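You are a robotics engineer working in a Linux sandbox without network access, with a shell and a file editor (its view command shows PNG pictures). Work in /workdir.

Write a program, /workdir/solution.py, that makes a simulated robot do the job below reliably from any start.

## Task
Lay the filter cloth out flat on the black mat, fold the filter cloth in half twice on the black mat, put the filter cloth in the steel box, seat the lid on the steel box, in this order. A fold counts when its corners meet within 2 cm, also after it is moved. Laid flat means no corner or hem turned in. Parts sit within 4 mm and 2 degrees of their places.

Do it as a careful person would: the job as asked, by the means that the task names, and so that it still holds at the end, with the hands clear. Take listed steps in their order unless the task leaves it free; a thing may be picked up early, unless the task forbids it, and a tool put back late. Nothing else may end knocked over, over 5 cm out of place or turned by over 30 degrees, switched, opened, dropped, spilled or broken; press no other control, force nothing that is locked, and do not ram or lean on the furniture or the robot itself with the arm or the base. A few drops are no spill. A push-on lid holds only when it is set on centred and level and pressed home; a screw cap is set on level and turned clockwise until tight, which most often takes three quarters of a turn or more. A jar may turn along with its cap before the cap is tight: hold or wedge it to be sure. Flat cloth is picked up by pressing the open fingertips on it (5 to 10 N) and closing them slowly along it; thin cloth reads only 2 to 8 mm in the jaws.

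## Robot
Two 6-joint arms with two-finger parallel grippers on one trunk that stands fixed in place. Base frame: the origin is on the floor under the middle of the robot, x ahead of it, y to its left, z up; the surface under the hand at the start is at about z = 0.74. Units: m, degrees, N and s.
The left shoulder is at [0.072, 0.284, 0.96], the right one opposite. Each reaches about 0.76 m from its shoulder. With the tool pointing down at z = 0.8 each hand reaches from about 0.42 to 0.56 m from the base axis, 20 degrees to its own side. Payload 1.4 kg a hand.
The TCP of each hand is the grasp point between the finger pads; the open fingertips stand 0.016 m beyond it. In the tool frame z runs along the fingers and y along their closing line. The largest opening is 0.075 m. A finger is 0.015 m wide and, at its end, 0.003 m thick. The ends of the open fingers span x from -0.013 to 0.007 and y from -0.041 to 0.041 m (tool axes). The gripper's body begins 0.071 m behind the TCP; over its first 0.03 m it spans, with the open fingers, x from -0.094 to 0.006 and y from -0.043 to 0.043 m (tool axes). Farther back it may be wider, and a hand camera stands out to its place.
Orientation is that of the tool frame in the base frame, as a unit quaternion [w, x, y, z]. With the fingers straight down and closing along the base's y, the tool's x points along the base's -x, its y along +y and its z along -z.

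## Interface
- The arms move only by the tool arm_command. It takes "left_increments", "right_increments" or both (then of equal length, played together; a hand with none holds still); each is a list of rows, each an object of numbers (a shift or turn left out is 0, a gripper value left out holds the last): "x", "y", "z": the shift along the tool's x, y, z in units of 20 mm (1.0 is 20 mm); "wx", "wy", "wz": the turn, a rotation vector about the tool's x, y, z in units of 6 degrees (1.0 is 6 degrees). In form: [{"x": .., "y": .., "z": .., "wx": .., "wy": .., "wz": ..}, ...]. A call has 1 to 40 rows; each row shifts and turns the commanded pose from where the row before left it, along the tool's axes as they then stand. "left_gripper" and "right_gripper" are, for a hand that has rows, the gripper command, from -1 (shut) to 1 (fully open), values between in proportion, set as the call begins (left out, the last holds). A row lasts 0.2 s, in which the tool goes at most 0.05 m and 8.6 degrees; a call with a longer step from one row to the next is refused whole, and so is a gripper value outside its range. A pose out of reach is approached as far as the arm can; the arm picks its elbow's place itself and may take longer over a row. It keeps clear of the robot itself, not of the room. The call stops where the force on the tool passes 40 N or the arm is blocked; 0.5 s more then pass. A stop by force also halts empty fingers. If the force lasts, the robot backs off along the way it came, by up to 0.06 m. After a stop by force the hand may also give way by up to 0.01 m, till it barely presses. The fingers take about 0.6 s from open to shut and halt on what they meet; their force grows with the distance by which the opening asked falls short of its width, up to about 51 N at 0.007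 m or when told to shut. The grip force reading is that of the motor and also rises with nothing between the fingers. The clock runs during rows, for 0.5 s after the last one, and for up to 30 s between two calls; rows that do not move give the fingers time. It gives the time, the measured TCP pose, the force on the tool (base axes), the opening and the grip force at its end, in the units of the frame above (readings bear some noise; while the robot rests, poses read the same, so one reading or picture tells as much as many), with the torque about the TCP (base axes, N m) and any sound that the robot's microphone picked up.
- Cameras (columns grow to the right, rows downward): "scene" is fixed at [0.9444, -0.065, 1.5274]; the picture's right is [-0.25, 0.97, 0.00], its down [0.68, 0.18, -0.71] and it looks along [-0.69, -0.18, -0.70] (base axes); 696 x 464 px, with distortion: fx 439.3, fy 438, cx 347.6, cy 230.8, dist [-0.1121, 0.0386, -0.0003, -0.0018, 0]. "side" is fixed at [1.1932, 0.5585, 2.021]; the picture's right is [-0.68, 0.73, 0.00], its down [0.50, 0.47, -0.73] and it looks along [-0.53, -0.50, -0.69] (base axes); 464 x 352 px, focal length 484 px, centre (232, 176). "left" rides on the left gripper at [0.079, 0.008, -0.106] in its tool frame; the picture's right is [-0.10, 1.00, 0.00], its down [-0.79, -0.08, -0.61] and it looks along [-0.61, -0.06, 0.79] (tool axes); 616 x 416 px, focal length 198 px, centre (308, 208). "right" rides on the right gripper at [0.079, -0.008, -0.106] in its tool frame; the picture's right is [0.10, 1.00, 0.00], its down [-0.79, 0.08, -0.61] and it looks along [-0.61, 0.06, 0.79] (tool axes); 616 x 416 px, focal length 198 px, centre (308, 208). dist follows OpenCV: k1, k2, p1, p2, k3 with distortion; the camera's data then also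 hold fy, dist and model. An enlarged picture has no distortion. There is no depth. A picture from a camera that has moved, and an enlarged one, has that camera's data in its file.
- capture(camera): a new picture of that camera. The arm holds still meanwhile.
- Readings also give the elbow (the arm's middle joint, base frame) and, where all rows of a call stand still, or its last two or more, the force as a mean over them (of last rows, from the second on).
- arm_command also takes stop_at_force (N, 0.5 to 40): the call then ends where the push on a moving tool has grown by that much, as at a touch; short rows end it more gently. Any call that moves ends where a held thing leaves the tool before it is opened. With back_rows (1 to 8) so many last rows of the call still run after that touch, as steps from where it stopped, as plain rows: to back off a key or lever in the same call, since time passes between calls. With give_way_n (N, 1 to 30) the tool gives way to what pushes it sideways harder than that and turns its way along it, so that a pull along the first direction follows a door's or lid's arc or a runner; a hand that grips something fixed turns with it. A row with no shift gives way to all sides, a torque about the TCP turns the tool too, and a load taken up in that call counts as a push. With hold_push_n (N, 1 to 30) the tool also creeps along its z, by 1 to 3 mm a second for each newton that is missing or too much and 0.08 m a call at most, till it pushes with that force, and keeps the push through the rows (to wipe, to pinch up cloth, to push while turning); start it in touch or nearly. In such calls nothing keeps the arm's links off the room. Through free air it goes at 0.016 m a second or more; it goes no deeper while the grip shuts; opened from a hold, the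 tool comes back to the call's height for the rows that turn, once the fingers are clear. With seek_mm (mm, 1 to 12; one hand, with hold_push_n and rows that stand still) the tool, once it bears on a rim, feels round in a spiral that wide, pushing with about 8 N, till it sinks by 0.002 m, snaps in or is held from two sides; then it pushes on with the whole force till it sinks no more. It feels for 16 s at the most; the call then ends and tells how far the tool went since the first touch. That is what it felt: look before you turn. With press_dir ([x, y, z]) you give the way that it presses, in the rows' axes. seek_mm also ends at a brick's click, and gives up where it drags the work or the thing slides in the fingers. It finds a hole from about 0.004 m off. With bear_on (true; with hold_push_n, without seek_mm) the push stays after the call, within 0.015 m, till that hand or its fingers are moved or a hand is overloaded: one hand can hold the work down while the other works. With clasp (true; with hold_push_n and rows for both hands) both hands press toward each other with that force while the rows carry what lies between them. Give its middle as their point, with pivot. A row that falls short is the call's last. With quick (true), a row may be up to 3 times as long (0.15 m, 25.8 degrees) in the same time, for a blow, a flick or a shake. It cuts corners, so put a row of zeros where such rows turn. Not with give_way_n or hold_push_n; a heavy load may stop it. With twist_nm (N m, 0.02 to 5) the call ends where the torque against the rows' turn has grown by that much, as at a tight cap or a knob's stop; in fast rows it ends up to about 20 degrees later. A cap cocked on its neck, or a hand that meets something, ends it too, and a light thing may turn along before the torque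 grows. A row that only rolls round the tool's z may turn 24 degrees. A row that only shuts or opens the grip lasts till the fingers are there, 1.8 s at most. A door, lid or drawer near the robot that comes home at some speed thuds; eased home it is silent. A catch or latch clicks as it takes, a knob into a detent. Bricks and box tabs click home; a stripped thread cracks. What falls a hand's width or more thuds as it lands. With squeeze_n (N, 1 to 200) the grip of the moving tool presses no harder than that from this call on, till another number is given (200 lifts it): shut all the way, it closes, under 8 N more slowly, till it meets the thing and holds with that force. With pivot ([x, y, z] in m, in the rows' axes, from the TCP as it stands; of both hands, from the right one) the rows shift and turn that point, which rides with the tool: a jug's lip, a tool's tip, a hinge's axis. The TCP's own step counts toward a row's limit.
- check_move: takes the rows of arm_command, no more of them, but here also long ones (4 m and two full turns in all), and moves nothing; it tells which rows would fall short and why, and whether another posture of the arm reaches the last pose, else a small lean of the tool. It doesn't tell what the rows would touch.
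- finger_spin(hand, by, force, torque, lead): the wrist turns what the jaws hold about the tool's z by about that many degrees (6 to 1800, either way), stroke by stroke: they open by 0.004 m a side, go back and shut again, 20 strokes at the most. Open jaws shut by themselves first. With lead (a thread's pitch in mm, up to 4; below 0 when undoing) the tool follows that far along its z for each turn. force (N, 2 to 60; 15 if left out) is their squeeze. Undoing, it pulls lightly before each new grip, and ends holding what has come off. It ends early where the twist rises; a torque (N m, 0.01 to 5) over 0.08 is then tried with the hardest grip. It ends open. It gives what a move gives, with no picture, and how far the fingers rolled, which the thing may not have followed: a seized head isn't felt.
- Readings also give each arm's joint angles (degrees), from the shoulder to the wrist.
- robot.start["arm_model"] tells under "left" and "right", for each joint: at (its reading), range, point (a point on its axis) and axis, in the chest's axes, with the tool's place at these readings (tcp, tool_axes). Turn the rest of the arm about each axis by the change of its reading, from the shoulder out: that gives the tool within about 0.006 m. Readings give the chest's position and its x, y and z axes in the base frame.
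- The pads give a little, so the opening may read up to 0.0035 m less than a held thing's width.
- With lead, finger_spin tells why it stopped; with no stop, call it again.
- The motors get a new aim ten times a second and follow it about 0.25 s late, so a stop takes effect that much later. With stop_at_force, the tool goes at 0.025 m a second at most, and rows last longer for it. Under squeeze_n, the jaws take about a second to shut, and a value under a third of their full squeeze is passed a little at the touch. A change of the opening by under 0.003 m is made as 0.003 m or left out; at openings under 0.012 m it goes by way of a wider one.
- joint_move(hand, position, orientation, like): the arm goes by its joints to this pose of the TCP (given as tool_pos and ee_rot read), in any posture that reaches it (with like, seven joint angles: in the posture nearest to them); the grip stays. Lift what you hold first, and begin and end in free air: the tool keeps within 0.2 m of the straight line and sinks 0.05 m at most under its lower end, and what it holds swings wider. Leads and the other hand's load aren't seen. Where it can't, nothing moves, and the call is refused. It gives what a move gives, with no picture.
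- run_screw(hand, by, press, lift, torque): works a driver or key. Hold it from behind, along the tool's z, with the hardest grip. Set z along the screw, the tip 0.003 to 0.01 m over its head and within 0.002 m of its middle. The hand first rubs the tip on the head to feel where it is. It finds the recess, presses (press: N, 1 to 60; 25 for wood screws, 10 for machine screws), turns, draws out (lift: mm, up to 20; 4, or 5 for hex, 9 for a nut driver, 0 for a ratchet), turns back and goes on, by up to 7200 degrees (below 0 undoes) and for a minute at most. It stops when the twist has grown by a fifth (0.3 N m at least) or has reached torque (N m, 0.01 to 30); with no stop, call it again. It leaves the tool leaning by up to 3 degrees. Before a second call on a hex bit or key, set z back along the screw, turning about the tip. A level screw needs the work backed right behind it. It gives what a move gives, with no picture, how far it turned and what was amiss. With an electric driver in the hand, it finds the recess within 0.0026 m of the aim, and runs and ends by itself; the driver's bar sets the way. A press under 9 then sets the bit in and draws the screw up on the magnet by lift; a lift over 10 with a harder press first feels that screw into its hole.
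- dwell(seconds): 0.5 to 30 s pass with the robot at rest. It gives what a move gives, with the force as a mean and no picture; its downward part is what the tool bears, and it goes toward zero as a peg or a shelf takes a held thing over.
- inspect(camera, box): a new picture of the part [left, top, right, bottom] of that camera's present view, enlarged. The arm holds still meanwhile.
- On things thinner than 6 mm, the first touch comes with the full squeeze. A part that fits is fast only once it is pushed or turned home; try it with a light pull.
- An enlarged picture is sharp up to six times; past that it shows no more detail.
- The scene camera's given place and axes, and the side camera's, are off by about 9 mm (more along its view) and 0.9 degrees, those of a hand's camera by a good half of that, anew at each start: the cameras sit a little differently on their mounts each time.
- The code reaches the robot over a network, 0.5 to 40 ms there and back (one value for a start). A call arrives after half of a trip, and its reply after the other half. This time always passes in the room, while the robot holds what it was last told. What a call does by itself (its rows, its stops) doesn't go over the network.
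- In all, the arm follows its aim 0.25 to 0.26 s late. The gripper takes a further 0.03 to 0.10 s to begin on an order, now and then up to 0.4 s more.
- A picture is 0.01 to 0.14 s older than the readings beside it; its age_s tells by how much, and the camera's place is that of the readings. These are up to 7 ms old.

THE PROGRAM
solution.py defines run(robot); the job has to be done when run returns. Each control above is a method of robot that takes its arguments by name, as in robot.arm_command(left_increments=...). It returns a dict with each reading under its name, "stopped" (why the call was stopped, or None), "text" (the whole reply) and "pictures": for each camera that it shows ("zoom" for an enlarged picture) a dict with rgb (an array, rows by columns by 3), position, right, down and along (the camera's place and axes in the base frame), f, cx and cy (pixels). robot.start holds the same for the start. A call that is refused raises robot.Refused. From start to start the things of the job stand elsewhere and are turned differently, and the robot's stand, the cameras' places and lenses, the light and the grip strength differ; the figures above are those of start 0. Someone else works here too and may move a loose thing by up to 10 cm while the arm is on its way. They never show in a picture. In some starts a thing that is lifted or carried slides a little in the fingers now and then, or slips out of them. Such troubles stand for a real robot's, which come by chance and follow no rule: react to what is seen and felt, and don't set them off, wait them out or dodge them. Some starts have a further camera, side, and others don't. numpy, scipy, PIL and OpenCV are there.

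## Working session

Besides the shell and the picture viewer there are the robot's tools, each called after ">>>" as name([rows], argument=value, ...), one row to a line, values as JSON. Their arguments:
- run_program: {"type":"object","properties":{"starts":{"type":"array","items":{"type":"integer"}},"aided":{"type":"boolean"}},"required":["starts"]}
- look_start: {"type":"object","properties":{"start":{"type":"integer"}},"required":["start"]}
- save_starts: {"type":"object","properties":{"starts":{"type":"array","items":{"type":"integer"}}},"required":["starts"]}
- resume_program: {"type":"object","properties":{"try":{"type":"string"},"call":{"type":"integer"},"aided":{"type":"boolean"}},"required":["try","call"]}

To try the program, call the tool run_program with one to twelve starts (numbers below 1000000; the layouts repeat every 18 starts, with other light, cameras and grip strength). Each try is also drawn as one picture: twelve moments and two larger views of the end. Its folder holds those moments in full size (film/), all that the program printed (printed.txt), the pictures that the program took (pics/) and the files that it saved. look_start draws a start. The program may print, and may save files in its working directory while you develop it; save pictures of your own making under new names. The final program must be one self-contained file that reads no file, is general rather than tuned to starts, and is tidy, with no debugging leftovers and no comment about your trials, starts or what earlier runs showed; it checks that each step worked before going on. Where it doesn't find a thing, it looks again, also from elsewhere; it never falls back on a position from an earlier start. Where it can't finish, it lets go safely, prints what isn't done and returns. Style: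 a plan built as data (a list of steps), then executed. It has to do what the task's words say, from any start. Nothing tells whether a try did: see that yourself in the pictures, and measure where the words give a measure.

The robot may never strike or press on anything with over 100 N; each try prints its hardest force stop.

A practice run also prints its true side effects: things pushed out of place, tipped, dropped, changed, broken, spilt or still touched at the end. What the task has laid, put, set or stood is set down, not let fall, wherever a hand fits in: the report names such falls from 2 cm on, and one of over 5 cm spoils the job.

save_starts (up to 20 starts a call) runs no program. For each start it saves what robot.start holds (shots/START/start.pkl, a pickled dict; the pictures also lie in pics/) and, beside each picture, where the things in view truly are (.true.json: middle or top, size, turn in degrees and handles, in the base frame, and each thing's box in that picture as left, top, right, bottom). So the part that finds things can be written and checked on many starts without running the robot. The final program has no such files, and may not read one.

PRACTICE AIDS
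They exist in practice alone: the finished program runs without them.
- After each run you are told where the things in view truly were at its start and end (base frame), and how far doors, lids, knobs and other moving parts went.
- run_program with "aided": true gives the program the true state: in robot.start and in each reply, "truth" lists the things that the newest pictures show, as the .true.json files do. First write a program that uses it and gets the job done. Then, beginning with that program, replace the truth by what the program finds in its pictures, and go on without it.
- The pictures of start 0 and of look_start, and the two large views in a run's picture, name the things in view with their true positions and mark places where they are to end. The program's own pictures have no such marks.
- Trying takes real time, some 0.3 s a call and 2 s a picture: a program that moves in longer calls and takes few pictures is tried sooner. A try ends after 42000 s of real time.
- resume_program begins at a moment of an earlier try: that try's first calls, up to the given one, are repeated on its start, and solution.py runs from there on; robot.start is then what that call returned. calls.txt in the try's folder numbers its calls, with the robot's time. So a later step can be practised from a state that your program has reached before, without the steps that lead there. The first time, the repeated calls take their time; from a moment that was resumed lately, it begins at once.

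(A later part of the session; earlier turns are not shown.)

```bash
cd /workdir; cat src/a_geometry.py src/b_pictures.py
```

```text
"""Spread a filter cloth on the mat, fold it twice, box it and seat the lid.

Lengths are in metres and angles in radians. Places are held in the mat frame:
the origin is on the floor under the mat's middle, x points to the wall, y to the left.
"""
import re
from contextlib import suppress
from functools import cached_property
from itertools import permutations

import cv2
import numpy as np
from scipy.interpolate import interp1d
from scipy.ndimage import gaussian_filter1d, map_coordinates, minimum_filter1d
from scipy.optimize import least_squares
from scipy.spatial.transform import Rotation

rad = np.radians
norm = np.linalg.norm

MAT_Z = 0.742
MAT_HALF = np.array([0.215, 0.200])
TABLE_SIDES = np.array([0.364, 0.455, 0.245, 0.465])
SIDE_NORMALS = np.array([[1., 0, 0], [0, 1, 0], [-1, 0, 0], [0, -1, 0]])
UP = np.array([0., 0, 1])


class Failed(Exception):
    """A step cannot be finished."""


# ---------------------------------------------------------------- geometry

def turn(vector):
    return cv2.Rodrigues(np.asarray(vector, float))[0]


def turn_vector(matrix):
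    return Rotation.from_matrix(matrix).as_rotvec()


def about_z(angle):
    return turn([0, 0, angle])


def unit(vector):
    vector = np.asarray(vector, float)
    return vector / np.maximum(norm(vector, axis=-1, keepdims=True), 1e-12)


def heading(vector):
    return np.arctan2(vector[1], vector[0])


def direction(angle):
    return np.array([np.cos(angle), np.sin(angle)])


def left_of(vector):
    return np.stack([-vector[..., 1], vector[..., 0]], -1)


def wrap(angle, period=2 * np.pi):
    return (angle + period / 2) % period - period / 2


def at(xy, height=0.0):
    """The point at this height over the mat's surface."""
    return np.array([xy[0], xy[1], MAT_Z + height])


class Square:
    """A level square with upright walls: its middle, the heading of one side, half its side and its height."""

    def __init__(self, middle, yaw, half, height=0.0):
        self.middle, self.yaw, self.half, self.height = np.array(middle[:2]), wrap(yaw, np.pi / 2), half, height

    def local(self, points):
        return (np.asarray(points)[..., :2] - self.middle) @ about_z(self.yaw)[:2, :2]

    def corners(self):
        return self.middle + self.half * np.array([[1, 1], [-1, 1], [-1, -1], [1, -1]]) @ about_z(-self.yaw)[:2, :2]

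    def outside(self, points):
        """How far the points lie outside the square, seen from above; negative inside."""
        beyond = np.abs(self.local(points)) - self.half
        return norm(np.maximum(beyond, 0), axis=-1) + np.minimum(beyond.max(-1), 0)

    def gaps(self, balls):
        """How far each ball (x, y, z, radius) is from the walls."""
        return np.hypot(self.outside(balls), np.maximum(balls[:, 2] - MAT_Z - self.height, 0)) - balls[:, 3]


# ---------------------------------------------------------------- arm kinematics

SHOULDER_OFFSET, UPPER_ARM, FOREARM, FOREARM_BEND, WRIST_LINK = 0.02, 0.264, 0.25224, rad(13.76), 0.074
WRIST_TO_TCP = np.array([0.044, 0, 0.1663])
TCP_TO_TIP = np.array([-0.001, 0, 0.0185])
FINGERS_DOWN = np.diag([-1., 1, -1])
JOINT_LOW = rad([-140, -80, 26, -84, -80, -113])
JOINT_HIGH = rad([140, 112, 168, 84, 80, 113])


def chain(q):
    """Elbow, wrist pitch joint, wrist centre, TCP and tool axes, from the arm's foot."""
    swing = about_z(q[0])
    elbow = np.array([SHOULDER_OFFSET + UPPER_ARM * np.sin(q[1]), 0, UPPER_ARM * np.cos(q[1])])
    slope = q[1] + q[2] - FOREARM_BEND
    joint = elbow + FOREARM * np.array([np.sin(slope), 0, np.cos(slope)])
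    pitch = swing @ turn([0, q[1] + q[2] + q[3] - np.pi, 0])
    axes = pitch @ turn([q[4], 0, 0]) @ about_z(q[5]) @ FINGERS_DOWN
    wrist = swing @ joint - WRIST_LINK * pitch[:, 2]
    return swing @ elbow, swing @ joint, wrist, wrist + axes @ WRIST_TO_TCP, axes


def solve_chain(tcp, axes):
    """Joint angles for a TCP pose; the elbow angle goes negative where it is too far."""
    wrist = tcp - axes @ WRIST_TO_TCP
    swing = heading(wrist)
    local = about_z(-swing) @ axes @ FINGERS_DOWN
    pitch = np.arctan2(local[0, 2], local[2, 2])
    side = -np.arcsin(np.clip(local[1, 2], -1, 1))
    roll = np.arctan2(local[1, 0], local[1, 1])
    out = np.hypot(*wrist[:2]) + WRIST_LINK * np.sin(pitch) - SHOULDER_OFFSET
    high = wrist[2] + WRIST_LINK * np.cos(pitch)
    cosine = (out ** 2 + high ** 2 - UPPER_ARM ** 2 - FOREARM ** 2) / (2 * UPPER_ARM * FOREARM)
    bend = np.arccos(np.clip(cosine, -1, 1))
    lift = np.arctan2(out, high) - np.arctan2(FOREARM * np.sin(bend), UPPER_ARM + FOREARM * np.cos(bend))
    elbow = bend + FOREARM_BEND - max(cosine - 1, 0)
    return np.array([swing, lift, elbow, pitch + np.pi - lift - elbow, side, roll])


def stiction(q):
    """How far each joint trails its aim; the shoulder's friction grows with its load."""
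    return rad([0.44, max(0.85 + 0.9 * np.sin(q[1]), 0.6), 1.1, 1.25, 1.05, 0.95])


def joint_room(q):
    """The smallest distance of any joint from the end of its working range."""
    return min((q - JOINT_LOW).min(), (JOINT_HIGH - q).min())


# ---------------------------------------------------------------- pictures

WOOD_TINT = np.array([0.225, 0.33])
CLOTH_TINT = np.array([0.06, 0.18])
GRIPPER_TINT = np.array([0.035, 0.035])
GRIPPER_OUTLINE = np.array([[-0.36, -0.22], [-0.86, 0.40], [-0.62, 0.85], [-0.45, 1.1], [0.45, 1.1],
                            [0.62, 0.85], [0.86, 0.40], [0.36, -0.22]])


class View:
    """One picture with its lens and its camera's pose in the mat frame."""

    def __init__(self, camera, data):
        self.camera, self.rgb = camera, data['rgb']
        self.focal = np.array([data['f'], data.get('fy', data['f'])])
        self.centre = np.array([data['cx'], data['cy']])
        self.lens = np.array(data.get('dist', np.zeros(5)), float)
        self.read_place = np.array(data['position'], float)
        self.read_axes = Rotation.from_matrix(np.column_stack([data['right'], data['down'], data['along']])).as_matrix()
        self.place, self.axes = self.read_place, self.read_axes
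        self.white = np.zeros(2)
        self.q, self.hidden = None, np.zeros(self.rgb.shape[:2], bool)
        self.logs = np.log(cv2.GaussianBlur(self.rgb.astype(np.float32), (0, 0), 0.8) + 4)

    def project(self, points, pose=None):
        place, axes = pose or (self.place, self.axes)
        local = (np.asarray(points, float) - place) @ axes
        flat = local[..., :2] / np.maximum(local[..., 2:], 1e-3)
        if self.lens.any():
            k1, k2, p1, p2, k3 = self.lens
            x, y = flat[..., 0], flat[..., 1]
            r2 = np.minimum(x * x + y * y, 2.0)
            gain = 1 + k1 * r2 + k2 * r2 ** 2 + k3 * r2 ** 3
            flat = np.stack([x * gain + 2 * p1 * x * y + p2 * (r2 + 2 * x * x),
                             y * gain + p1 * (r2 + 2 * y * y) + 2 * p2 * x * y], -1)
        return flat * self.focal + self.centre

    def rays(self, pixels):
        pixels = np.asarray(pixels, float)
        flat = (pixels - self.centre) / self.focal
        if self.lens.any():
            flat = cv2.undistortPoints(flat.reshape(-1, 1, 2), np.eye(3), self.lens).reshape(flat.shape)
        return unit(np.concatenate([flat, np.ones_like(flat[..., :1])], -1) @ self.axes.T)

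    def on_plane(self, pixels, z=MAT_Z):
        rays = self.rays(pixels)
        return self.place + rays * (z - self.place[2]) / np.minimum(rays[..., 2:], -1e-3)

    def inside(self, pixels, margin=1):
        height, width = self.rgb.shape[:2]
        return ((pixels > margin) & (pixels < np.array([width, height]) - margin)).all(-1)

    def sample(self, image, pixels):
        return map_coordinates(image, [pixels[..., 1] - 0.5, pixels[..., 0] - 0.5], order=1, mode='nearest')

    def tint(self):
        """Log colour ratios red/green and green/blue, free of the camera's colour cast."""
        return self.logs[..., :2] - self.logs[..., 1:] - self.white.astype(np.float32)

    def wood(self):
        tint = self.tint()
        return (tint[..., 0] > 0.145) & (tint[..., 1] > 0.22) & (tint[..., 0] < 0.36) & (tint[..., 1] < 0.5)

    def grey(self):
        return (np.abs(self.tint() - 0.015) < 0.085).all(-1)

    def clear_of_gripper(self):
        """False where a hand camera may see its own gripper."""
        mask = np.ones(self.rgb.shape[:2], np.uint8)
        if self.q is not None:
            cv2.fillPoly(mask, [np.int32(GRIPPER_OUTLINE * self.focal + self.centre)], 0)
        return mask > 0


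class Grid:
    """A raster on a level plane; rows run along x and columns along y."""

    def __init__(self, low, high, step):
        self.low, self.step = np.array(low, float), step
        self.xy = np.stack(np.meshgrid(*[np.arange(a, b, step) for a, b in zip(low, high)], indexing='ij'), -1)

    def cell(self, xy):
        return (np.asarray(xy)[..., :2] - self.low) / self.step

    def place(self, cell):
        return self.low + np.asarray(cell) * self.step

    def draw(self, view, image, z=MAT_Z, outside=0.0):
        """The image as it would look from straight above, were all of it at height z."""
        points = np.concatenate([self.xy, np.full_like(self.xy[..., :1], z)], -1)
        pixels = (view.project(points) - 0.5).astype(np.float32)
        return cv2.remap(image.astype(np.float32), pixels[..., 0], pixels[..., 1], cv2.INTER_LINEAR,
                         borderValue=(outside,) * 3)

    def read(self, image, xy):
        cell = self.cell(xy)
        return map_coordinates(image.astype(np.float32), [cell[..., 0], cell[..., 1]], order=1, mode='nearest')


def find_mat(view):
    """The mat's middle and turn in the base frame, and the camera's colour cast."""
    grid = Grid((-0.5, -1.2), (1.4, 1.0), 0.01)
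    tints = grid.draw(view, view.tint(), outside=-9)[45:135, 50:180].reshape(-1, 2)
    counts, a, b = np.histogram2d(*tints.T, bins=30, range=[[0.05, 0.45], [0.15, 0.55]])
    i, j = np.unravel_index(cv2.GaussianBlur(counts, (0, 0), 1).argmax(), counts.shape)
    view.white = view.white + np.array([a[i:i + 2].mean(), b[j:j + 2].mean()]) - WOOD_TINT
    wood = view.wood()
    dark = view.grey() & (view.logs[..., 1] < np.median(view.logs[..., 1][wood]) - 0.4)
    wood, dark = grid.draw(view, wood), grid.draw(view, dark)
    best = (-np.inf,)
    for angle in rad(np.arange(-80, 81, 2.5)):
        xy = Grid((-0.62, -0.62), (0.625, 0.625), 0.01).xy @ about_z(angle)[:2, :2]
        beyond = (xy @ SIDE_NORMALS[:, :2].T - TABLE_SIDES).max(-1)
        mat = (np.abs(xy) < MAT_HALF).all(-1)
        wood_shape = ((beyond < 0) & ~mat) * 1.0 - 2.0 * mat - 1.0 * ((beyond > 0.02) & (beyond < 0.08))
        score = (cv2.matchTemplate(wood, np.float32(wood_shape), cv2.TM_CCORR)
                 + cv2.matchTemplate(dark, np.float32(mat), cv2.TM_CCORR))
        cell = np.unravel_index(score.argmax(), score.shape)
        if score[cell] > best[0]:
            best = (score[cell], grid.place(np.array(cell) + 62), angle)
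    if best[0] < 2000:
        return None
    return best[1], best[2]


def measure_white(view):
    """Set the view's colour cast from what it shows of the mat and the table; False if too little."""
    xy = Grid((-0.24, -0.45), (0.35, 0.45), 0.01).xy.reshape(-1, 2)
    pixels = view.project(np.c_[xy, np.full(len(xy), MAT_Z)])
    seen = view.inside(pixels)
    xy, (columns, rows) = xy[seen], pixels[seen].astype(int).T
    tint, clear = view.tint()[rows, columns], view.clear_of_gripper()[rows, columns]
    on_mat = (np.abs(xy) < MAT_HALF - 0.02).all(1) & view.grey()[rows, columns] & clear
    on_wood = (np.abs(xy) > MAT_HALF + 0.02).any(1) & view.wood()[rows, columns]
    casts = np.vstack([tint[on_mat], tint[on_wood] - WOOD_TINT])
    if len(casts) < 150:
        return False
    view.white = view.white + np.median(casts, 0)
    return True


def find_sides(view, reach, table):
    """Points on the sides of the mat (0-3) and the table (4-7), each with its pixel and normal."""
    redness = np.exp(view.logs[..., 0] - view.white[0]) - np.exp(view.logs[..., 2] + view.white[1])
    wood, grey = view.wood().astype(np.float32), view.grey().astype(np.float32)
    clear = view.clear_of_gripper().astype(np.float32)
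    steps = np.arange(-reach - 4, reach + 4.1, 0.5)
    found = []
    for side in range(8):
        sides, z = (np.tile(MAT_HALF, 2), MAT_Z) if side < 4 else (table, MAT_Z - 0.002)
        outward, along = SIDE_NORMALS[side % 4], SIDE_NORMALS[(side + 1) % 4]
        if side >= 4 and view.place @ outward > sides[side % 4] - 0.01:
            continue
        spots = np.linspace(0.015 - sides[(side + 3) % 4], sides[(side + 1) % 4] - 0.015, 32)
        points = outward * sides[side % 4] + spots[:, None] * along + z * UP
        pixels = view.project(points)
        normals = left_of(unit(view.project(points + 1e-3 * along) - pixels))
        to_wood = view.project(points + 1e-3 * outward * (1 if side < 4 else -1)) - pixels
        normals *= np.sign((to_wood * normals).sum(1))[:, None]
        lines = pixels[:, None] + steps[:, None] * normals[:, None]
        value, is_wood, is_grey, usable = (view.sample(image, lines) for image in (redness, wood, grey, clear))
        usable = usable * view.inside(lines)
        fit = is_wood[:, 14:] * is_grey[:, :-14] * usable[:, 14:] * usable[:, :-14]
        rise = (value[:, 8:-6] - value[:, 6:-8]) * (fit > 0.7) / (1 + (steps[7:-7] / reach) ** 2)
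        for i in np.flatnonzero((rise.max(1) > 2) & ((points - view.place) @ view.axes[:, 2] > 0.05)):
            k = rise[i].argmax() + 7
            ramp = value[i, k - 5:k + 6]
            if ramp[-1] - ramp[0] > 15:
                offset = steps[k - 5] + 0.5 * (((ramp[-1] - ramp) / (ramp[-1] - ramp[0])).sum() - 0.5)
                found.append(np.r_[side, points[i], pixels[i] + offset * normals[i], normals[i]])
    return np.array(found).reshape(-1, 8)
```

```bash
cd /workdir; cat src/d_motion.py
```

```text
# ---------------------------------------------------------------- motion

JOINT_SIGNS = {'left': np.array([-1, 1, 1, 1, 1, 1]), 'right': np.array([1, 1, 1, 1, -1, -1])}
JOINT_STIFFNESS = np.array([80., 80, 80, 10, 10, 10])
JOINT_EASE = np.array([1, 1, 1, 0.5, 0.3, 0.3])
OPEN = 0.075
ROW_TIME = 0.2
GRIPPER_BALLS = np.array([[-0.044, 0, -0.12, 0.04], [-0.066, 0, -0.085, 0.045], [-0.022, 0, -0.085, 0.045],
                          [0.04, 0, -0.105, 0.014], [0.085, 0, -0.112, 0.021], [-0.02, 0, -0.045, 0.032],
                          [-0.008, 0, -0.015, 0.02], [-0.003, 0, 0.005, 0.012]])
PLATE = np.array([[-0.09, -0.432, 0.795], [0.161, 0.432, 0.858]])
PLATE_MARGINS = np.array([0.017, 0.015, 0.017, 0.017, 0.034, 0.035, 0.015, 0.016, 0.038, 0.038, 0.048])
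ARM_GAP = 0.02


def grip_axes(facing, tilt=0.0, tilt_heading=None):
    """Tool axes with the camera looking along facing, and the fingers tilted toward tilt_heading."""
    toward = facing if tilt_heading is None else tilt_heading
    return turn(-tilt * np.r_[left_of(direction(toward)), 0]) @ about_z(facing) @ FINGERS_DOWN


def gap_between(balls, others):
    return (norm(balls[:, None, :3] - others[:, :3], axis=2) - balls[:, 3:] - others[:, 3]).min()


def tip_jacobian(q):
    def tip(angles):
        tcp, axes = chain(angles)[3:]
        return tcp + axes @ TCP_TO_TIP
    return np.array([(tip(q + 1e-4 * e) - tip(q)) / 1e-4 for e in np.eye(6)]).T


class Hand:
    """One arm, addressed by the true pose of the point between its fingertips."""

    def __init__(self, name, survey, start, obstacles):
        self.name, self.survey, self.obstacles = name, survey, obstacles
        self.read(start)
        self.aim = self.q.copy()
        self.goal = self.q.copy()
        self.load = np.zeros(6)
        self.opening, self.astray = OPEN, False

    def read(self, reply):
        angles = np.array(reply[self.name + '_joint angles'])[[0, 1, 3, 4, 5, 6]]
        self.q = rad(angles - [0, 0, 0, 0, 90, 0]) * JOINT_SIGNS[self.name]
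        self.width = reply[self.name + '_grip_width']
        self.force = self.survey.stand()[1] @ reply[self.name + '_wrist_force']

    @property
    def foot(self):
        return self.survey.foot_pose(self.name)[0]

    def pose(self, q=None):
        tcp, axes = self.survey.tool_pose(self.name, self.q if q is None else q)
        return tcp + axes @ TCP_TO_TIP, axes

    @property
    def tip(self):
        return self.pose()[0]

    def joints(self, tip, axes):
        return self.survey.joints_for(self.name, tip - axes @ TCP_TO_TIP, axes)

    def crowding(self, q):
        """How far each part of the hand intrudes on the room kept round the robot, the table and the things on it."""
        balls = self.balls(q)[-11:]
        shift, swing = self.survey.stand()
        centres = (balls[:, :3] - shift) @ swing
        gaps = [norm(centres - np.clip(centres, *PLATE), axis=1) - balls[:, 3] - PLATE_MARGINS,
                norm(balls[3:, :2] - self.foot[:2], axis=1) - balls[3:, 3] - 0.07,
                balls[:-3, 2] - balls[:-3, 3] - MAT_Z - 0.015]
        gaps += [thing.gaps(balls[:-2]) - 0.013 for thing in self.obstacles.values()]
        return np.maximum(-np.concatenate(gaps), 0)

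    def can_take(self, q):
        return joint_room(q) > rad(2) and not self.crowding(q).any()

    def reach(self, tip, axes, guess=None, hinge=None):
        """Joint angles that put the fingertips there, the axes turned as little as need be, and that about the hinge."""
        def misfit(q):
            place, actual = self.pose(q)
            error = turn_vector(actual @ axes.T)
            error = error if hinge is None else error - 0.7 * (error @ hinge) * hinge
            return np.r_[(place - tip) / 0.0005, error / rad(10), self.crowding(q) / 0.001]

        low, high = JOINT_LOW + rad(2), JOINT_HIGH - rad(2)
        q = self.joints(tip, axes)
        guess = q if guess is None else guess
        if self.can_take(q) and abs(q[5] - guess[5]) < np.pi:
            return q
        return least_squares(misfit, np.clip(guess, low + 0.01, high - 0.01), bounds=(low, high), ftol=1e-3,
                             max_nfev=60).x

    def shifted(self, q, tip):
        """Joint angles near these that bring the fingertips to this place nearby."""
        for _ in range(3):
            slopes = self.survey.foot_pose(self.name)[1] @ tip_jacobian(q) * JOINT_EASE
            step = slopes.T @ np.linalg.solve(slopes @ slopes.T + 1e-4 * np.eye(3), tip - self.pose(q)[0])
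            q = np.clip(q + JOINT_EASE * step, JOINT_LOW - rad(2), JOINT_HIGH + rad(2))
        return q

    def outward(self, xy):
        return heading(np.asarray(xy)[:2] - self.foot[:2])

    def balls(self, q=None):
        """Balls (x, y, z, radius) that cover the arm; the last eight are the hand."""
        q = (self.q if q is None else q) + self.survey.x[self.survey.part[self.name]][:6]
        elbow, joint, wrist, tcp, axes = chain(q)
        motor = wrist + 0.055 * np.cross(about_z(q[0])[:, 1], unit(joint - wrist))
        centres = np.vstack([np.linspace(0 * elbow, elbow, 6), np.linspace(elbow, joint, 6), wrist, motor,
                             tcp + GRIPPER_BALLS[:, :3] @ axes.T])
        foot, lean = self.survey.foot_pose(self.name)
        return np.c_[foot + centres @ lean.T, np.r_[np.full(14, 0.042), GRIPPER_BALLS[:, 3]]]

    def fingers(self, q, opening):
        """Balls that cover the fingers at this opening."""
        tip, axes = self.pose(q)
        return np.array([np.r_[tip + axes @ [x, side * (opening / 2 + y), z], radius] for side in (1, -1)
                         for x, y, z, radius in ((0, 0, -0.006, 0.008), (-0.004, 0.002, -0.024, 0.012),
                                                 (-0.01, 0.004, -0.045, 0.018))])

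    def bearing(self, force):
        """The joint offsets with which the fingertips exert this force."""
        return tip_jacobian(self.q).T @ (self.survey.stand()[1].T @ force) / JOINT_STIFFNESS

    def aims_along(self, path, load):
        """Joint aims that make the sticking joints follow the path."""
        usual = stiction(self.q)
        lead = np.clip(self.aim - self.q - self.load, -1.8 * usual, 1.8 * usual)
        ways = first_ways = np.sign(lead)
        surplus = np.maximum(np.abs(lead) - usual, -rad(0.15)) * (np.abs(lead) > 0.6 * usual) * (not self.load.any())
        driven, last, aims = np.zeros(6, bool), self.q, []
        for k, q in enumerate(path):
            moves, presses = np.abs(q - last) > rad(0.1), np.abs(load) > 0.5 * usual
            ways = np.where(presses, np.sign(load), np.where(moves, np.sign(q - last), ways))
            driven, last = driven | moves | presses, np.where(moves, q, last)
            kept = (ways == first_ways) * (np.abs(q - self.q) < rad(15)) * ~presses
            lead = lead + driven * np.clip(ways * (stiction(q) + kept * surplus) - lead, -rad(1.6), rad(1.6))
            share = min((k + 1) / max(len(path) - 1, 1), 1)
            aims.append(q + lead + self.load + share * (load - self.load))
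        return aims


def row_between(before, after):
    """The row that leads from one set of joint angles to another."""
    (tcp, axes), (next_tcp, next_axes) = chain(before)[3:], chain(after)[3:]
    numbers = np.r_[axes.T @ (next_tcp - tcp) / 0.02, turn_vector(axes.T @ next_axes) / rad(6)]
    return dict(zip(('x', 'y', 'z', 'wx', 'wy', 'wz'), numbers.tolist()))


def row_length(before, after):
    """That row's share of the longest step allowed."""
    numbers = list(row_between(before, after).values())
    return max(norm(numbers[:3]) * 0.02 / 0.049, norm(numbers[3:]) * 6 / 8.4)


def short_steps(before, after):
    """The way between two sets of joint angles for each hand, cut into steps that a row can make."""
    parts = int(np.ceil(max(row_length(a, b) for a, b in zip(before, after))))
    if parts <= 1:
        return [after]
    stops = np.linspace(before, after, parts + 1)
    return [step for a, b in zip(stops, stops[1:]) for step in short_steps(a, b)]


def paced(path):
    """The path (steps by hands by joints), slowed where it is fast and eased in and out."""
    lengths = np.array([max(max(row_length(a, b) for a, b in zip(before, after)), np.abs(after - before).max() / rad(13))
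                        for before, after in zip(path, path[1:])])
    gone = np.cumsum(lengths) - lengths / 2
    allowed = np.minimum(np.sqrt(0.04 + np.minimum(0.5 * gone, 0.22 * (lengths.sum() - gone))), 0.86)
    times = np.r_[0, np.cumsum(np.maximum(lengths / allowed, 1))]
    return interp1d(times, path, axis=0)(np.linspace(0, times[-1], int(np.ceil(times[-1] - 0.01)) + 1))


class Rig:
    """Both arms and all cameras."""

    def __init__(self, robot, survey):
        self.robot, self.survey, self.obstacles = robot, survey, {}
        self.left, self.right = self.hands = [Hand(name, survey, robot.start, self.obstacles) for name in HANDS]

    def other(self, hand):
        return self.right if hand is self.left else self.left

    def hidden(self, view):
        """Where the robot may stand between the camera and the table."""
        mask = np.uint8(~view.clear_of_gripper())
        shift, swing = self.survey.stand()
        plate = np.array([[x, y, z] for x in np.linspace(*PLATE[:, 0], 3) for y in np.linspace(*PLATE[:, 1], 9)
                          for z in PLATE[:, 2]]) @ swing.T + shift
        plate = plate[(plate - view.place) @ view.axes[:, 2] > 0.05]
        if len(plate):
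            cv2.fillConvexPoly(mask, cv2.convexHull(np.int32(view.project(plate))), 1)
        for hand in self.hands:
            for ball in hand.balls()[:0 if hand.name == view.camera else None]:
                depth = (ball[:3] - view.place) @ view.axes[:, 2]
                if depth > 0.1:
                    radius = (ball[3] + 0.022) * view.focal[0] * norm(ball[:3] - view.place) / depth ** 2
                    cv2.circle(mask, tuple(int(n) for n in view.project(ball[:3])), int(radius), 1, -1)
        return mask > 0

    def read(self, reply):
        for hand in self.hands:
            hand.read(reply)
        return reply

    def anchor(self, hand):
        """Make the pose where the hand is its commanded pose, which is unknown after a row fell short."""
        q = hand.q.copy()
        tcp, axes = chain(q)[3:]
        angles = np.degrees(q * JOINT_SIGNS[hand.name]) + [0, 0, 0, 0, 90, 0]
        with suppress(self.robot.Refused):
            self.read(self.robot.joint_move(hand=hand.name, position=(self.survey.foot[hand.name] + tcp).tolist(),
                                            orientation=np.roll(Rotation.from_matrix(axes).as_quat(), 1).tolist(),
                                            like=np.insert(angles, 2, 0).tolist()))
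            hand.aim, hand.astray = q, False
        note('anchor', hand.name, not hand.astray)

    def command(self, steps, **arguments):
        """One call that leads the hands' aims through these steps; its reply, and the number of rows that ran."""
        for hand, aims in steps.items():
            arguments[hand.name + '_increments'] = [row_between(a, b) for a, b in zip([hand.aim] + aims, aims)]
        reply = self.read(self.robot.arm_command(**arguments))
        short = dict(re.findall(r'(\w+) hand out of reach.*?row (\d+)', reply['text'])) if len(steps) == 2 else {}
        count = min([len(aims)] + [int(row) for row in short.values()])
        for hand, aims in steps.items():
            hand.aim, hand.astray = aims[count - 1], hand.astray or hand.name in short
            if reply['stopped']:
                hand.aim, hand.goal, hand.load, hand.astray = hand.q.copy(), hand.q.copy(), np.zeros(6), False
            if hand.astray and hand.tip[2] > MAT_Z + 0.025:
                self.anchor(hand)
        return reply, count

    def set_jaws(self, openings):
        for hand, opening in openings.items():
            hand.opening = opening
        return {hand.name + '_gripper': float(2 * opening / OPEN - 1) for hand, opening in openings.items()}

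    def play(self, paths, openings=None, loads=None, **options):
        """Run joint paths of equal length; False if the robot stopped short of their end."""
        hands, aims = list(paths), []
        path = paced(np.stack([[hand.q] + list(paths[hand]) for hand in hands], 1))
        for k, hand in enumerate(hands):
            load = (loads or {}).get(hand, np.zeros(6))
            aims.append(hand.aims_along(list(path[1:, k]) + [path[-1, k]], load))
            hand.goal, hand.load = path[-1, k], load
        steps = [np.array([hand.aim for hand in hands])]
        for step in np.stack(aims, 1):
            steps += short_steps(steps[-1], step)
        steps, jaws, setbacks = steps[1:], self.set_jaws(openings or {}), 0
        while steps:
            chunk = (short_steps(np.array([hand.aim for hand in hands]), steps[0]) + steps[1:])
            reply, count = self.command({hand: [step[k] for step in chunk[:40]] for k, hand in enumerate(hands)},
                                        **jaws, **options)
            setbacks += count < len(chunk[:40])
            if reply['stopped'] or 'meet the other arm' in reply['text'] or setbacks > 3:
                return False
            steps, jaws = chunk[count:], {}
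        return True

    def trace(self, routes, speed, rows=1, arcs=False):
        """Joint paths that lead the fingertips in step through lists of joint angles, straight or round the shoulder."""
        paths = {hand: [] for hand in routes}
        stops = {hand: [(hand.pose(q)[0], q) for q in [hand.q] + route] for hand, route in routes.items()}
        for k in range(len(next(iter(routes.values())))):
            legs = {hand: stop[k] + stop[k + 1] for hand, stop in stops.items()}
            count = max(max(norm(end - tip) / (speed * ROW_TIME), np.abs(end_q - q).max() / rad(12))
                        for tip, q, end, end_q in legs.values())
            for share in np.linspace(0, 1, max(int(np.ceil(count)), rows) + 1)[1:]:
                for hand, (tip, q, end, end_q) in legs.items():
                    place = tip + share * (end - tip)
                    if arcs:
                        radii = norm(np.array([tip, end])[:, :2] - hand.foot[:2], axis=1)
                        place[:2] = hand.foot[:2] + np.interp(share, [0, 1], radii) * direction(hand.outward(place))
                    between = hand.shifted(q + share * (end_q - q), place)
                    if share < 1 and hand.crowding(between).max() > 0.003:
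                        between = hand.reach(place, hand.pose(between)[1], between)
                    paths[hand].append(between)
        return paths

    def line(self, routes, speed=0.2, rows=1, **extras):
        return self.play(self.trace(routes, speed, rows), **extras)

    def swing(self, goals, **extras):
        """Go to these joint angles by the shortest way."""
        count = int(max(np.abs(q - hand.q).max() / rad(12) for hand, q in goals.items())) + 2
        return self.play({hand: np.linspace(hand.q, q, count)[1:] for hand, q in goals.items()}, **extras)

    def travel(self, goals, **extras):
        """Go through free air to these joint angles, one hand waiting for the other where they would meet."""
        paths = self.trace({hand: [q] for hand, q in goals.items()}, 0.25, arcs=True)
        count = len(next(iter(paths.values())))
        balls = [[hand.balls(q) for q in [hand.q] + paths.get(hand, [hand.q] * count)] for hand in self.hands]

        def steps(wait):
            return np.clip(np.arange(count + abs(wait) + 1)[:, None] - np.maximum([wait, -wait], 0), 0, count)

        def gap(wait):
            return min(gap_between(balls[0][i], balls[1][j]) for i, j in steps(wait))

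        wait = max((0, -count // 2, count // 2, -count, count), key=lambda wait: min(gap(wait), ARM_GAP))
        return self.play({hand: [([hand.q] + paths[hand])[k] for k in ks[1:]]
                          for hand, ks in zip(self.hands, steps(wait).T) if hand in goals}, **extras)

    def settle(self, hands, within=0.003, tries=2):
        """Nudge the joints until the fingertips rest where they were last sent."""
        for _ in range(tries):
            astray = [hand for hand in hands if norm(hand.tip - hand.pose(hand.goal)[0]) > within]
            if astray:
                self.play({hand: [hand.goal] for hand in astray})

    def grip(self, openings, rows=2, **options):
        """Set the fingers' openings while the arms keep their aim."""
        self.command({hand: [hand.aim] * rows for hand in openings}, **self.set_jaws(openings), **options)

    def rest(self, seconds):
        self.read(self.robot.dwell(seconds=seconds))

    def look(self, camera):
        """A new picture; that of a hand camera is fitted to the mat."""
        for pause in (0, 1.0):
            if pause:
                self.rest(pause)
            view = self.survey.view(camera, self.robot.capture(camera=camera)['pictures'][camera])
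            view.registered = camera not in HANDS or self.survey.register(view)
            if view.registered:
                break
        view.hidden = self.hidden(view)
        return view

    def zoom(self, view, points, margin=0.0):
        """An enlarged picture, from where the view was taken, of the part round these points."""
        spots = np.array([point + margin * np.array([x, y, 0]) for point in points for x in (-1, 1) for y in (-1, 1)])
        pixels, size = view.project(spots), np.array(view.rgb.shape[1::-1])
        span = size * np.clip((np.ptp(pixels, axis=0) / size).max(), 1 / 6, 1)
        corner = np.clip((pixels.min(0) + pixels.max(0) - span) / 2, 0, size - span)
        box = [int(n) for n in np.r_[corner, corner + span]]
        close = self.survey.view(view.camera, self.robot.inspect(camera=view.camera, box=box)['pictures']['zoom'])
        close.place, close.axes = view.place, view.axes
        close.hidden = self.hidden(close)
        return close

    def fixed_views(self, points, margin=0.0):
        """Enlarged pictures of these points from the cameras that stand in the room."""
        return [self.zoom(self.survey.view(*start), points, margin) for start in self.survey.fixed.items()]
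```

```bash
cd /workdir; cat src/c_survey.py src/e_setup.py src/f_cloth_vision.py
```

```text
# ---------------------------------------------------------------- self-calibration

FINGER_ENDS = np.array([[0.005, -0.039, 0.016], [0.005, 0.039, 0.016]])
HANDS = ('left', 'right')


def robust_fit(residuals, covariance, guess, noise):
    """Most likely parameters under a Gaussian prior round zero and heavy-tailed residuals."""
    prior, x = np.linalg.inv(covariance), guess.copy()
    start = residuals(x)
    slopes = np.array([(residuals(x + 1e-5 * e) - start) / 1e-5 for e in np.eye(len(x))]).T
    for _ in range(8):
        error = residuals(x)
        weight = 1 / (noise ** 2 + (1.4 * error) ** 2)
        information = prior + (slopes.T * weight) @ slopes
        x = x - np.linalg.solve(information, prior @ x + (slopes.T * weight) @ error)
    return x, np.linalg.inv(information)


class Survey:
    """A Kalman estimate of how the stand, the cameras and the joints truly sit, learnt from pictures."""

    def __init__(self, start, mat_middle, mat_turn):
        stand = np.r_[-about_z(-mat_turn)[:2, :2] @ mat_middle, -mat_turn]
        camera = [0.007] * 3 + [rad(0.7)] * 3
        arm = [rad(1.5)] * 6 + [0.002] * 3 + [rad(0.8)] * 3 + [0.004] * 3 + [rad(0.5)] * 3
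        parts = [('stand', stand, [0.03, 0.03, rad(3)]), ('table', TABLE_SIDES, [0.008] * 4),
                 ('scene', np.zeros(6), camera), ('side', np.zeros(6), camera),
                 ('left', np.zeros(18), arm), ('right', np.zeros(18), arm)]
        ends = np.cumsum([len(mean) for _, mean, _ in parts])
        self.part = {name: np.arange(end - len(mean), end) for (name, mean, _), end in zip(parts, ends)}
        self.x = np.concatenate([mean for _, mean, _ in parts])
        self.covariance = np.diag(np.concatenate([spread for _, _, spread in parts]) ** 2)
        self.foot, self.mount, self.white, self.fixed = {}, {}, {}, {}
        chest = np.array(start['chest position'])
        for name in HANDS:
            model, view = start['arm_model'][name], View(name, start['pictures'][name])
            axes = Rotation.from_matrix(np.transpose(model['tool_axes'])).as_matrix()
            self.foot[name] = chest + np.r_[model['point'][0][:2], 0]
            self.mount[name] = (axes.T @ (view.read_place - chest - model['tcp']), axes.T @ view.read_axes)
            body = view.tint()[int(0.92 * len(view.rgb)):, int(view.centre[0]) - 25:int(view.centre[0]) + 25]
            self.white[name] = np.median(body.reshape(-1, 2), 0) - GRIPPER_TINT

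    def stand(self, x=None):
        tx, ty, angle = (self.x if x is None else x)[self.part['stand']]
        return np.array([tx, ty, 0]), about_z(angle)

    def foot_pose(self, name, x=None):
        x = self.x if x is None else x
        shift, swing = self.stand(x)
        own = x[self.part[name]]
        return shift + swing @ (self.foot[name] + own[6:9]), swing @ turn(own[9:12])

    def tool_pose(self, name, q, x=None):
        x = self.x if x is None else x
        foot, lean = self.foot_pose(name, x)
        tcp, axes = chain(q + x[self.part[name]][:6])[3:]
        return foot + lean @ tcp, lean @ axes

    def joints_for(self, name, tcp, axes):
        foot, lean = self.foot_pose(name)
        return solve_chain(lean.T @ (tcp - foot), lean.T @ axes) - self.x[self.part[name]][:6]

    def mount_pose(self, name, x=None):
        own = (self.x if x is None else x)[self.part[name]]
        return self.mount[name][0] + own[12:15], turn(own[15:18]) @ self.mount[name][1]

    def camera_pose(self, view, x):
        if view.q is None:
            shift, swing = self.stand(x)
            own = x[self.part[view.camera]]
            return shift + swing @ (view.read_place + own[:3]), swing @ turn(own[3:]) @ view.read_axes
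        tcp, axes = self.tool_pose(view.camera, view.q, x)
        place, camera_axes = self.mount_pose(view.camera, x)
        return tcp + axes @ place, axes @ camera_axes

    def view(self, camera, data):
        view = View(camera, data)
        view.white = self.white.get(camera, np.zeros(2))
        if camera in HANDS:
            place, camera_axes = self.mount[camera]
            axes = view.read_axes @ camera_axes.T
            view.q = solve_chain(view.read_place - axes @ place - self.foot[camera], axes)
        view.place, view.axes = self.camera_pose(view, self.x)
        return view

    def slopes(self, function, names):
        """How a function of the estimate changes with the named parts of it."""
        slopes = np.zeros((len(function(self.x)), len(self.x)))
        for i in np.concatenate([self.part[name] for name in names]):
            step = np.eye(len(self.x))[i] * 1e-5
            slopes[:, i] = (function(self.x + step) - function(self.x - step)) / 2e-5
        return slopes

    def absorb(self, slopes, before, change, after):
        """Take in that a linear function of the estimate, spread as before, proved to be change, spread as after."""
        gain = self.covariance @ slopes.T @ np.linalg.inv(before)
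        self.x = self.x + gain @ change
        self.covariance = self.covariance - gain @ (before - after) @ gain.T

    def register(self, view):
        """Fit the view's pose to the sides of the mat and the table, and learn from it."""
        place, axes, table = view.place, view.axes, self.x[self.part['table']]

        def deviation(x):
            other_place, other_axes = self.camera_pose(view, x)
            return np.r_[other_place - place, turn_vector(other_axes @ axes.T), x[self.part['table']] - table]

        def pose(change):
            return place + change[:3], turn(change[3:6]) @ axes

        slopes = self.slopes(deviation, ('stand', 'table', view.camera))
        play = [0.0002] * 3 + [rad(0.01)] * 3 if view.q is None else [0.0012] * 3 + [rad(0.2)] * 3
        before = slopes @ self.covariance @ slopes.T + np.diag(np.r_[play, [0.001] * 4] ** 2)
        spread = np.sqrt(before.diagonal())
        widest = np.clip(2.5 * view.focal[0] * (spread[:3].max() / (place[2] - MAT_Z) + spread[3:6].max()), 6, 26)
        change = np.zeros(10)
        for reach in (widest, widest / 2.5, 3):
            view.place, view.axes = pose(change)
            found = find_sides(view, round(reach), table + change[6:])
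            if len(found) < 15:
                view.place, view.axes = place, axes
                return False
            side, found_at = found[:, 0].astype(int), change[6:].copy()

            def residuals(trial):
                moved = ((side >= 4) * (trial[6:] - found_at)[side % 4])[:, None] * SIDE_NORMALS[side % 4]
                return ((view.project(found[:, 1:4] + moved, pose(trial)) - found[:, 4:6]) * found[:, 6:]).sum(1)

            change, after = robust_fit(residuals, before, change, max(reach / 5, 0.8))
        if np.median(np.abs(residuals(change))) > 0.7 or change @ np.linalg.solve(before, change) > 45:
            view.place, view.axes = place, axes
            return False
        self.absorb(slopes, before, change, after)
        view.place, view.axes = pose(change)
        return True

    def register_fingers(self, name, views):
        """Learn where a hand's camera sits from the open fingers, which stay dark in every view."""
        view = views[0]
        bright = np.max([v.logs[..., 1] for v in views], 0)

        def ends(x):
            return view.project(FINGER_ENDS, self.mount_pose(name, x)).ravel()

        seen = []
        for u, v in ends(self.x).reshape(2, 2).astype(int):
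            patch = cv2.resize(np.exp(bright[v - 20:v + 40, u - 24:u + 24]), None, fx=4, fy=4,
                               interpolation=cv2.INTER_CUBIC)
            dark, light = np.percentile(patch[160:], 10), np.median(patch[:80])
            _, labels, stats, _ = cv2.connectedComponentsWithStats(np.uint8(patch < 0.55 * dark + 0.45 * light))
            if light < 1.6 * dark or len(stats) < 2:
                return False
            rows, columns = np.nonzero(labels == 1 + stats[1:, cv2.CC_STAT_AREA].argmax())
            if rows.min() == 0:
                return False
            seen += [u - 24 + (columns[rows < rows.min() + 6].mean() + 0.5) / 4, v - 20 + rows.min() / 4 - 0.5]
        slopes, noise = self.slopes(ends, (name,)), np.eye(4) * 0.8 ** 2
        before = slopes @ self.covariance @ slopes.T
        share = before @ np.linalg.inv(before + noise)
        surprise = seen - ends(self.x)
        if surprise @ np.linalg.solve(before + noise, surprise) > 30:
            return False
        self.absorb(slopes, before, share @ surprise, before - share @ before)
        return True


# ---------------------------------------------------------------- getting ready

def start_survey(robot):
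    """Find the mat and fit the fixed cameras to it."""
    pictures = dict(robot.start['pictures'])
    fixed = [name for name in ('scene', 'side') if name in pictures]
    for camera in fixed * 3:
        view = View(camera, pictures[camera])
        mat = find_mat(view)
        if mat is not None:
            break
        pictures[camera] = robot.capture(camera=camera)['pictures'][camera]
    else:
        raise Failed('the mat is not in view')
    survey = Survey(robot.start, *mat)
    survey.white[camera] = view.white
    for camera in fixed:
        view = survey.view(camera, pictures[camera])
        measure_white(view)
        survey.register(view)
        measure_white(view)
        survey.white[camera] = view.white
        survey.fixed[camera] = pictures[camera]
    return survey


def survey_poses(hand):
    """Poses high over the table from which the hand's camera sees the sides of the mat."""
    middle = hand.outward((0, 0))
    inward = -1 if hand.name == 'left' else 1
    poses = []
    for swing, reach, height, tilt, roll in ((-18, 0.33, 0.27, 8, 25), (-12, 0.42, 0.20, 12, -20),
                                             (-25, 0.47, 0.16, 20, 60), (-22, 0.40, 0.25, 42, 0)):
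        way = middle + inward * rad(swing)
        poses.append(hand.reach(at(hand.foot[:2] + reach * direction(way), height),
                                grip_axes(way + inward * rad(roll), rad(tilt), way)))
    return poses


def learn_arms(rig):
    """Show each hand's camera the mat from several poses."""
    views = {hand: [] for hand in rig.hands}
    for poses in zip(*[survey_poses(hand) for hand in rig.hands]):
        rig.swing(dict(zip(rig.hands, poses)))
        for hand in rig.hands:
            view = rig.look(hand.name)
            if view.registered and measure_white(view):
                rig.survey.white[hand.name] = view.white
            views[hand].append(view)
    for hand in rig.hands:
        rig.survey.register_fingers(hand.name, views[hand])


# ---------------------------------------------------------------- seeing the cloth

TABLE_GRID = Grid((-0.30, -0.47), (0.37, 0.50), 0.001)


def disc(radius):
    return cv2.getStructuringElement(cv2.MORPH_ELLIPSE, (2 * radius + 1,) * 2)


def largest_patch(mask):
    """The outline of the mask's largest patch as (row, column) cells, and the patch with its holes filled."""
    outlines = cv2.findContours(np.uint8(mask), cv2.RETR_EXTERNAL, cv2.CHAIN_APPROX_NONE)[0]
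    filled = np.zeros(mask.shape, np.uint8)
    if not outlines:
        return np.zeros((0, 2)), filled > 0
    outline = max(outlines, key=cv2.contourArea)
    return outline[:, 0, ::-1], cv2.drawContours(filled, [outline], 0, 1, -1) > 0


def table_pixels(view):
    """Where the view shows the table top or what lies on it."""
    rows, columns = view.rgb.shape[:2]
    pixels = np.stack(np.meshgrid(np.arange(2, columns, 4), np.arange(2, rows, 4)), -1)
    xy = view.on_plane(pixels)[..., :2]
    on_table = (xy @ SIDE_NORMALS[:, :2].T < TABLE_SIDES + [-0.005, 0.03, 0.03, 0]).all(-1)
    return cv2.resize(np.uint8(on_table), (columns, rows), interpolation=cv2.INTER_NEAREST) > 0


def cloth_pixels(view):
    """Where the view shows the cloth: bright, and of a hue that no blend of wood and grey has."""
    logs = np.log(cv2.GaussianBlur(view.rgb.astype(np.float32), (0, 0), 2.0) + 4)
    tint = logs[..., :2] - logs[..., 1:] - view.white
    hue, light = tint[..., 1] - 1.47 * tint[..., 0], view.logs[..., 1]
    usable = table_pixels(view) & (view.rgb[..., 2] < 246)
    plain = usable & (hue < 0.055)
    if plain.sum() > 2000:
        hue = hue - np.median(hue[plain])
    hued = usable & (hue > 0.045) & (tint[..., 1] > 0.08) & ((view.rgb[..., 0] < 248) | (tint[..., 1] < 0.25))
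    sure = cv2.erode(np.uint8(hued), disc(4)) > 0
    if sure.sum() < 30:
        return np.zeros(light.shape, bool)
    level = np.percentile(light[sure], 60)
    dark = plain & (light < level - 0.5) & view.grey() & ~view.hidden
    floor = np.median(light[dark]) + 0.2 if dark.sum() > 2000 else level - 0.7
    core = cv2.morphologyEx(np.uint8(hued & (light > floor)), cv2.MORPH_OPEN, disc(2))
    rim = ((cv2.dilate(core, disc(3)) > 0) & (light > np.maximum(cv2.dilate(light, disc(3)) - 0.42, floor))
           & (view.tint()[..., 0] < 0.14) & (tint[..., 1] > 0.09))
    mask = np.uint8(rim | (cv2.erode(core, disc(3)) > 0))
    return cv2.medianBlur(cv2.morphologyEx(mask, cv2.MORPH_CLOSE, disc(2)), 3) > 0


class Outline:
    """The cloth's outline on the mat's plane, as points a millimetre apart, counter-clockwise."""

    def __init__(self, mask):
        cells, self.mask = largest_patch(mask)
        self.area = self.mask.sum() * TABLE_GRID.step ** 2
        self.points = np.zeros((0, 2))
        if self.area > 5e-4:
            xy = gaussian_filter1d(TABLE_GRID.place(cells), 1.0, axis=0, mode='wrap')
            xy = xy if cv2.contourArea(np.float32(xy), True) > 0 else xy[::-1]
            along = np.r_[0, np.cumsum(norm(np.diff(xy, axis=0), axis=1))]
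            self.points = np.stack([np.interp(np.arange(0, along[-1], 0.001), along, c) for c in xy.T], 1)
            self.middle = TABLE_GRID.place(np.argwhere(self.mask).mean(0))

    def peaks(self, arm, widest):
        """Where the outline, taken at this scale, turns left most sharply."""
        if len(self.points) < 4 * arm:
            return []
        ahead, behind = (unit(np.roll(self.points, -k, 0) - self.points) for k in (arm, -arm))
        angles = np.arctan2((left_of(ahead) * behind).sum(1), (ahead * behind).sum(1)) % (2 * np.pi)
        return np.flatnonzero((angles == minimum_filter1d(angles, arm, mode='wrap')) & (angles < widest))

    @cached_property
    def corners(self):
        """The pointed places of the outline, and the square corners whose tips stand up or are turned in."""
        pointed = [Corner(np.roll(self.points, -k, 0), 4, 32, 0.001) for k in self.peaks(22, rad(135))]
        cropped = [Corner(np.roll(self.points, -k, 0), 26, 70, 0.016) for k in self.peaks(55, rad(120))]
        corners = []
        for corner in sorted(pointed + [c for c in cropped if c.doubt < 6 and c.blunt > 0.003], key=lambda c: c.doubt):
            if all(norm(corner.xy - other.xy) > 0.028 for other in corners):
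                corners.append(corner)
        return corners

    def nearest(self, xy):
        return int(norm(self.points - xy, axis=1).argmin())

    def bulge(self, start, end, skip=0.0):
        """How far the outline strays from the straight line between two of its places, the shorter way round."""
        first, last = sorted((self.nearest(start), self.nearest(end)))
        arc = min(self.points[first:last + 1], np.vstack([self.points[last:], self.points[:first + 1]]), key=len)
        middle = np.minimum(norm(arc - start, axis=1), norm(arc - end, axis=1)) >= skip
        return np.abs((arc[middle] - start) @ left_of(unit(end - start))).max(initial=0)

    def quad(self, ahead):
        """The corners near-left, far-left, far-right and near-right of a four-cornered outline, else None."""
        if len(self.corners) < 4:
            return None
        ways = [a * ahead + b * left_of(ahead) for a, b in ((-1, 1), (1, 1), (1, -1), (-1, -1))]
        quad = [max(self.corners, key=lambda corner: corner.xy @ way) for way in ways]
        return quad if len(set(quad)) == 4 else None


class Corner:
    """A corner of an outline that starts there: where its sides meet, how much of its tip is missing, how sure it is."""

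    def __init__(self, points, first, last, missing):
        sides, anchors, wobble = [], [], 0
        for stretch in (points[first:last], points[-first:-last:-1]):
            anchor, way = stretch.mean(0), np.linalg.svd(stretch - stretch.mean(0))[2][0]
            wobble = max(wobble, np.abs((stretch - anchor) @ left_of(way)).max())
            sides.append(way * np.sign(way @ (stretch[-1] - stretch[0])))
            anchors.append(anchor)
        steps = np.linalg.lstsq(np.transpose([sides[0], -sides[1]]), anchors[1] - anchors[0], rcond=None)[0]
        crossing = anchors[0] + steps[0] * sides[0]
        self.inward = unit(sides[0] + sides[1])
        self.blunt = max(((np.vstack([points[:last], points[-last:]]) - crossing) @ self.inward).min(), 0)
        self.xy = crossing if self.blunt < missing + 0.003 else points[0]
        self.angle = np.arccos(np.clip(sides[0] @ sides[1], -1, 1))
        self.doubt = (((self.angle - np.pi / 2) / rad(12)) ** 2 + (max(self.blunt - missing, 0) / 0.0015) ** 2
                      + (wobble / 0.0015) ** 2 + missing / 0.008)


def cloth_outline(views):
    """The outline of what some view shows as cloth and no view shows as bare."""
    cloth, bare = False, False
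    for view in views:
        pixels, light = cloth_pixels(view), view.logs[..., 1]
        pale = ~pixels & ~view.wood() & (light > (np.median(light[pixels]) - 0.3 if pixels.any() else np.inf))
        unknown = view.hidden | (cv2.dilate(cv2.erode(np.uint8(pale), disc(2)), disc(4)) > 0)
        shown = np.uint8(TABLE_GRID.draw(view, pixels, MAT_Z + 0.001) > 0.5)
        filled = largest_patch(cv2.morphologyEx(shown, cv2.MORPH_CLOSE, disc(9)))[1]
        cloth, bare = cloth | filled, bare | (TABLE_GRID.draw(view, ~unknown, MAT_Z + 0.001) > 0.9) & ~filled
    return Outline(cv2.morphologyEx(np.uint8(cloth & ~bare), cv2.MORPH_OPEN, disc(1)))
```

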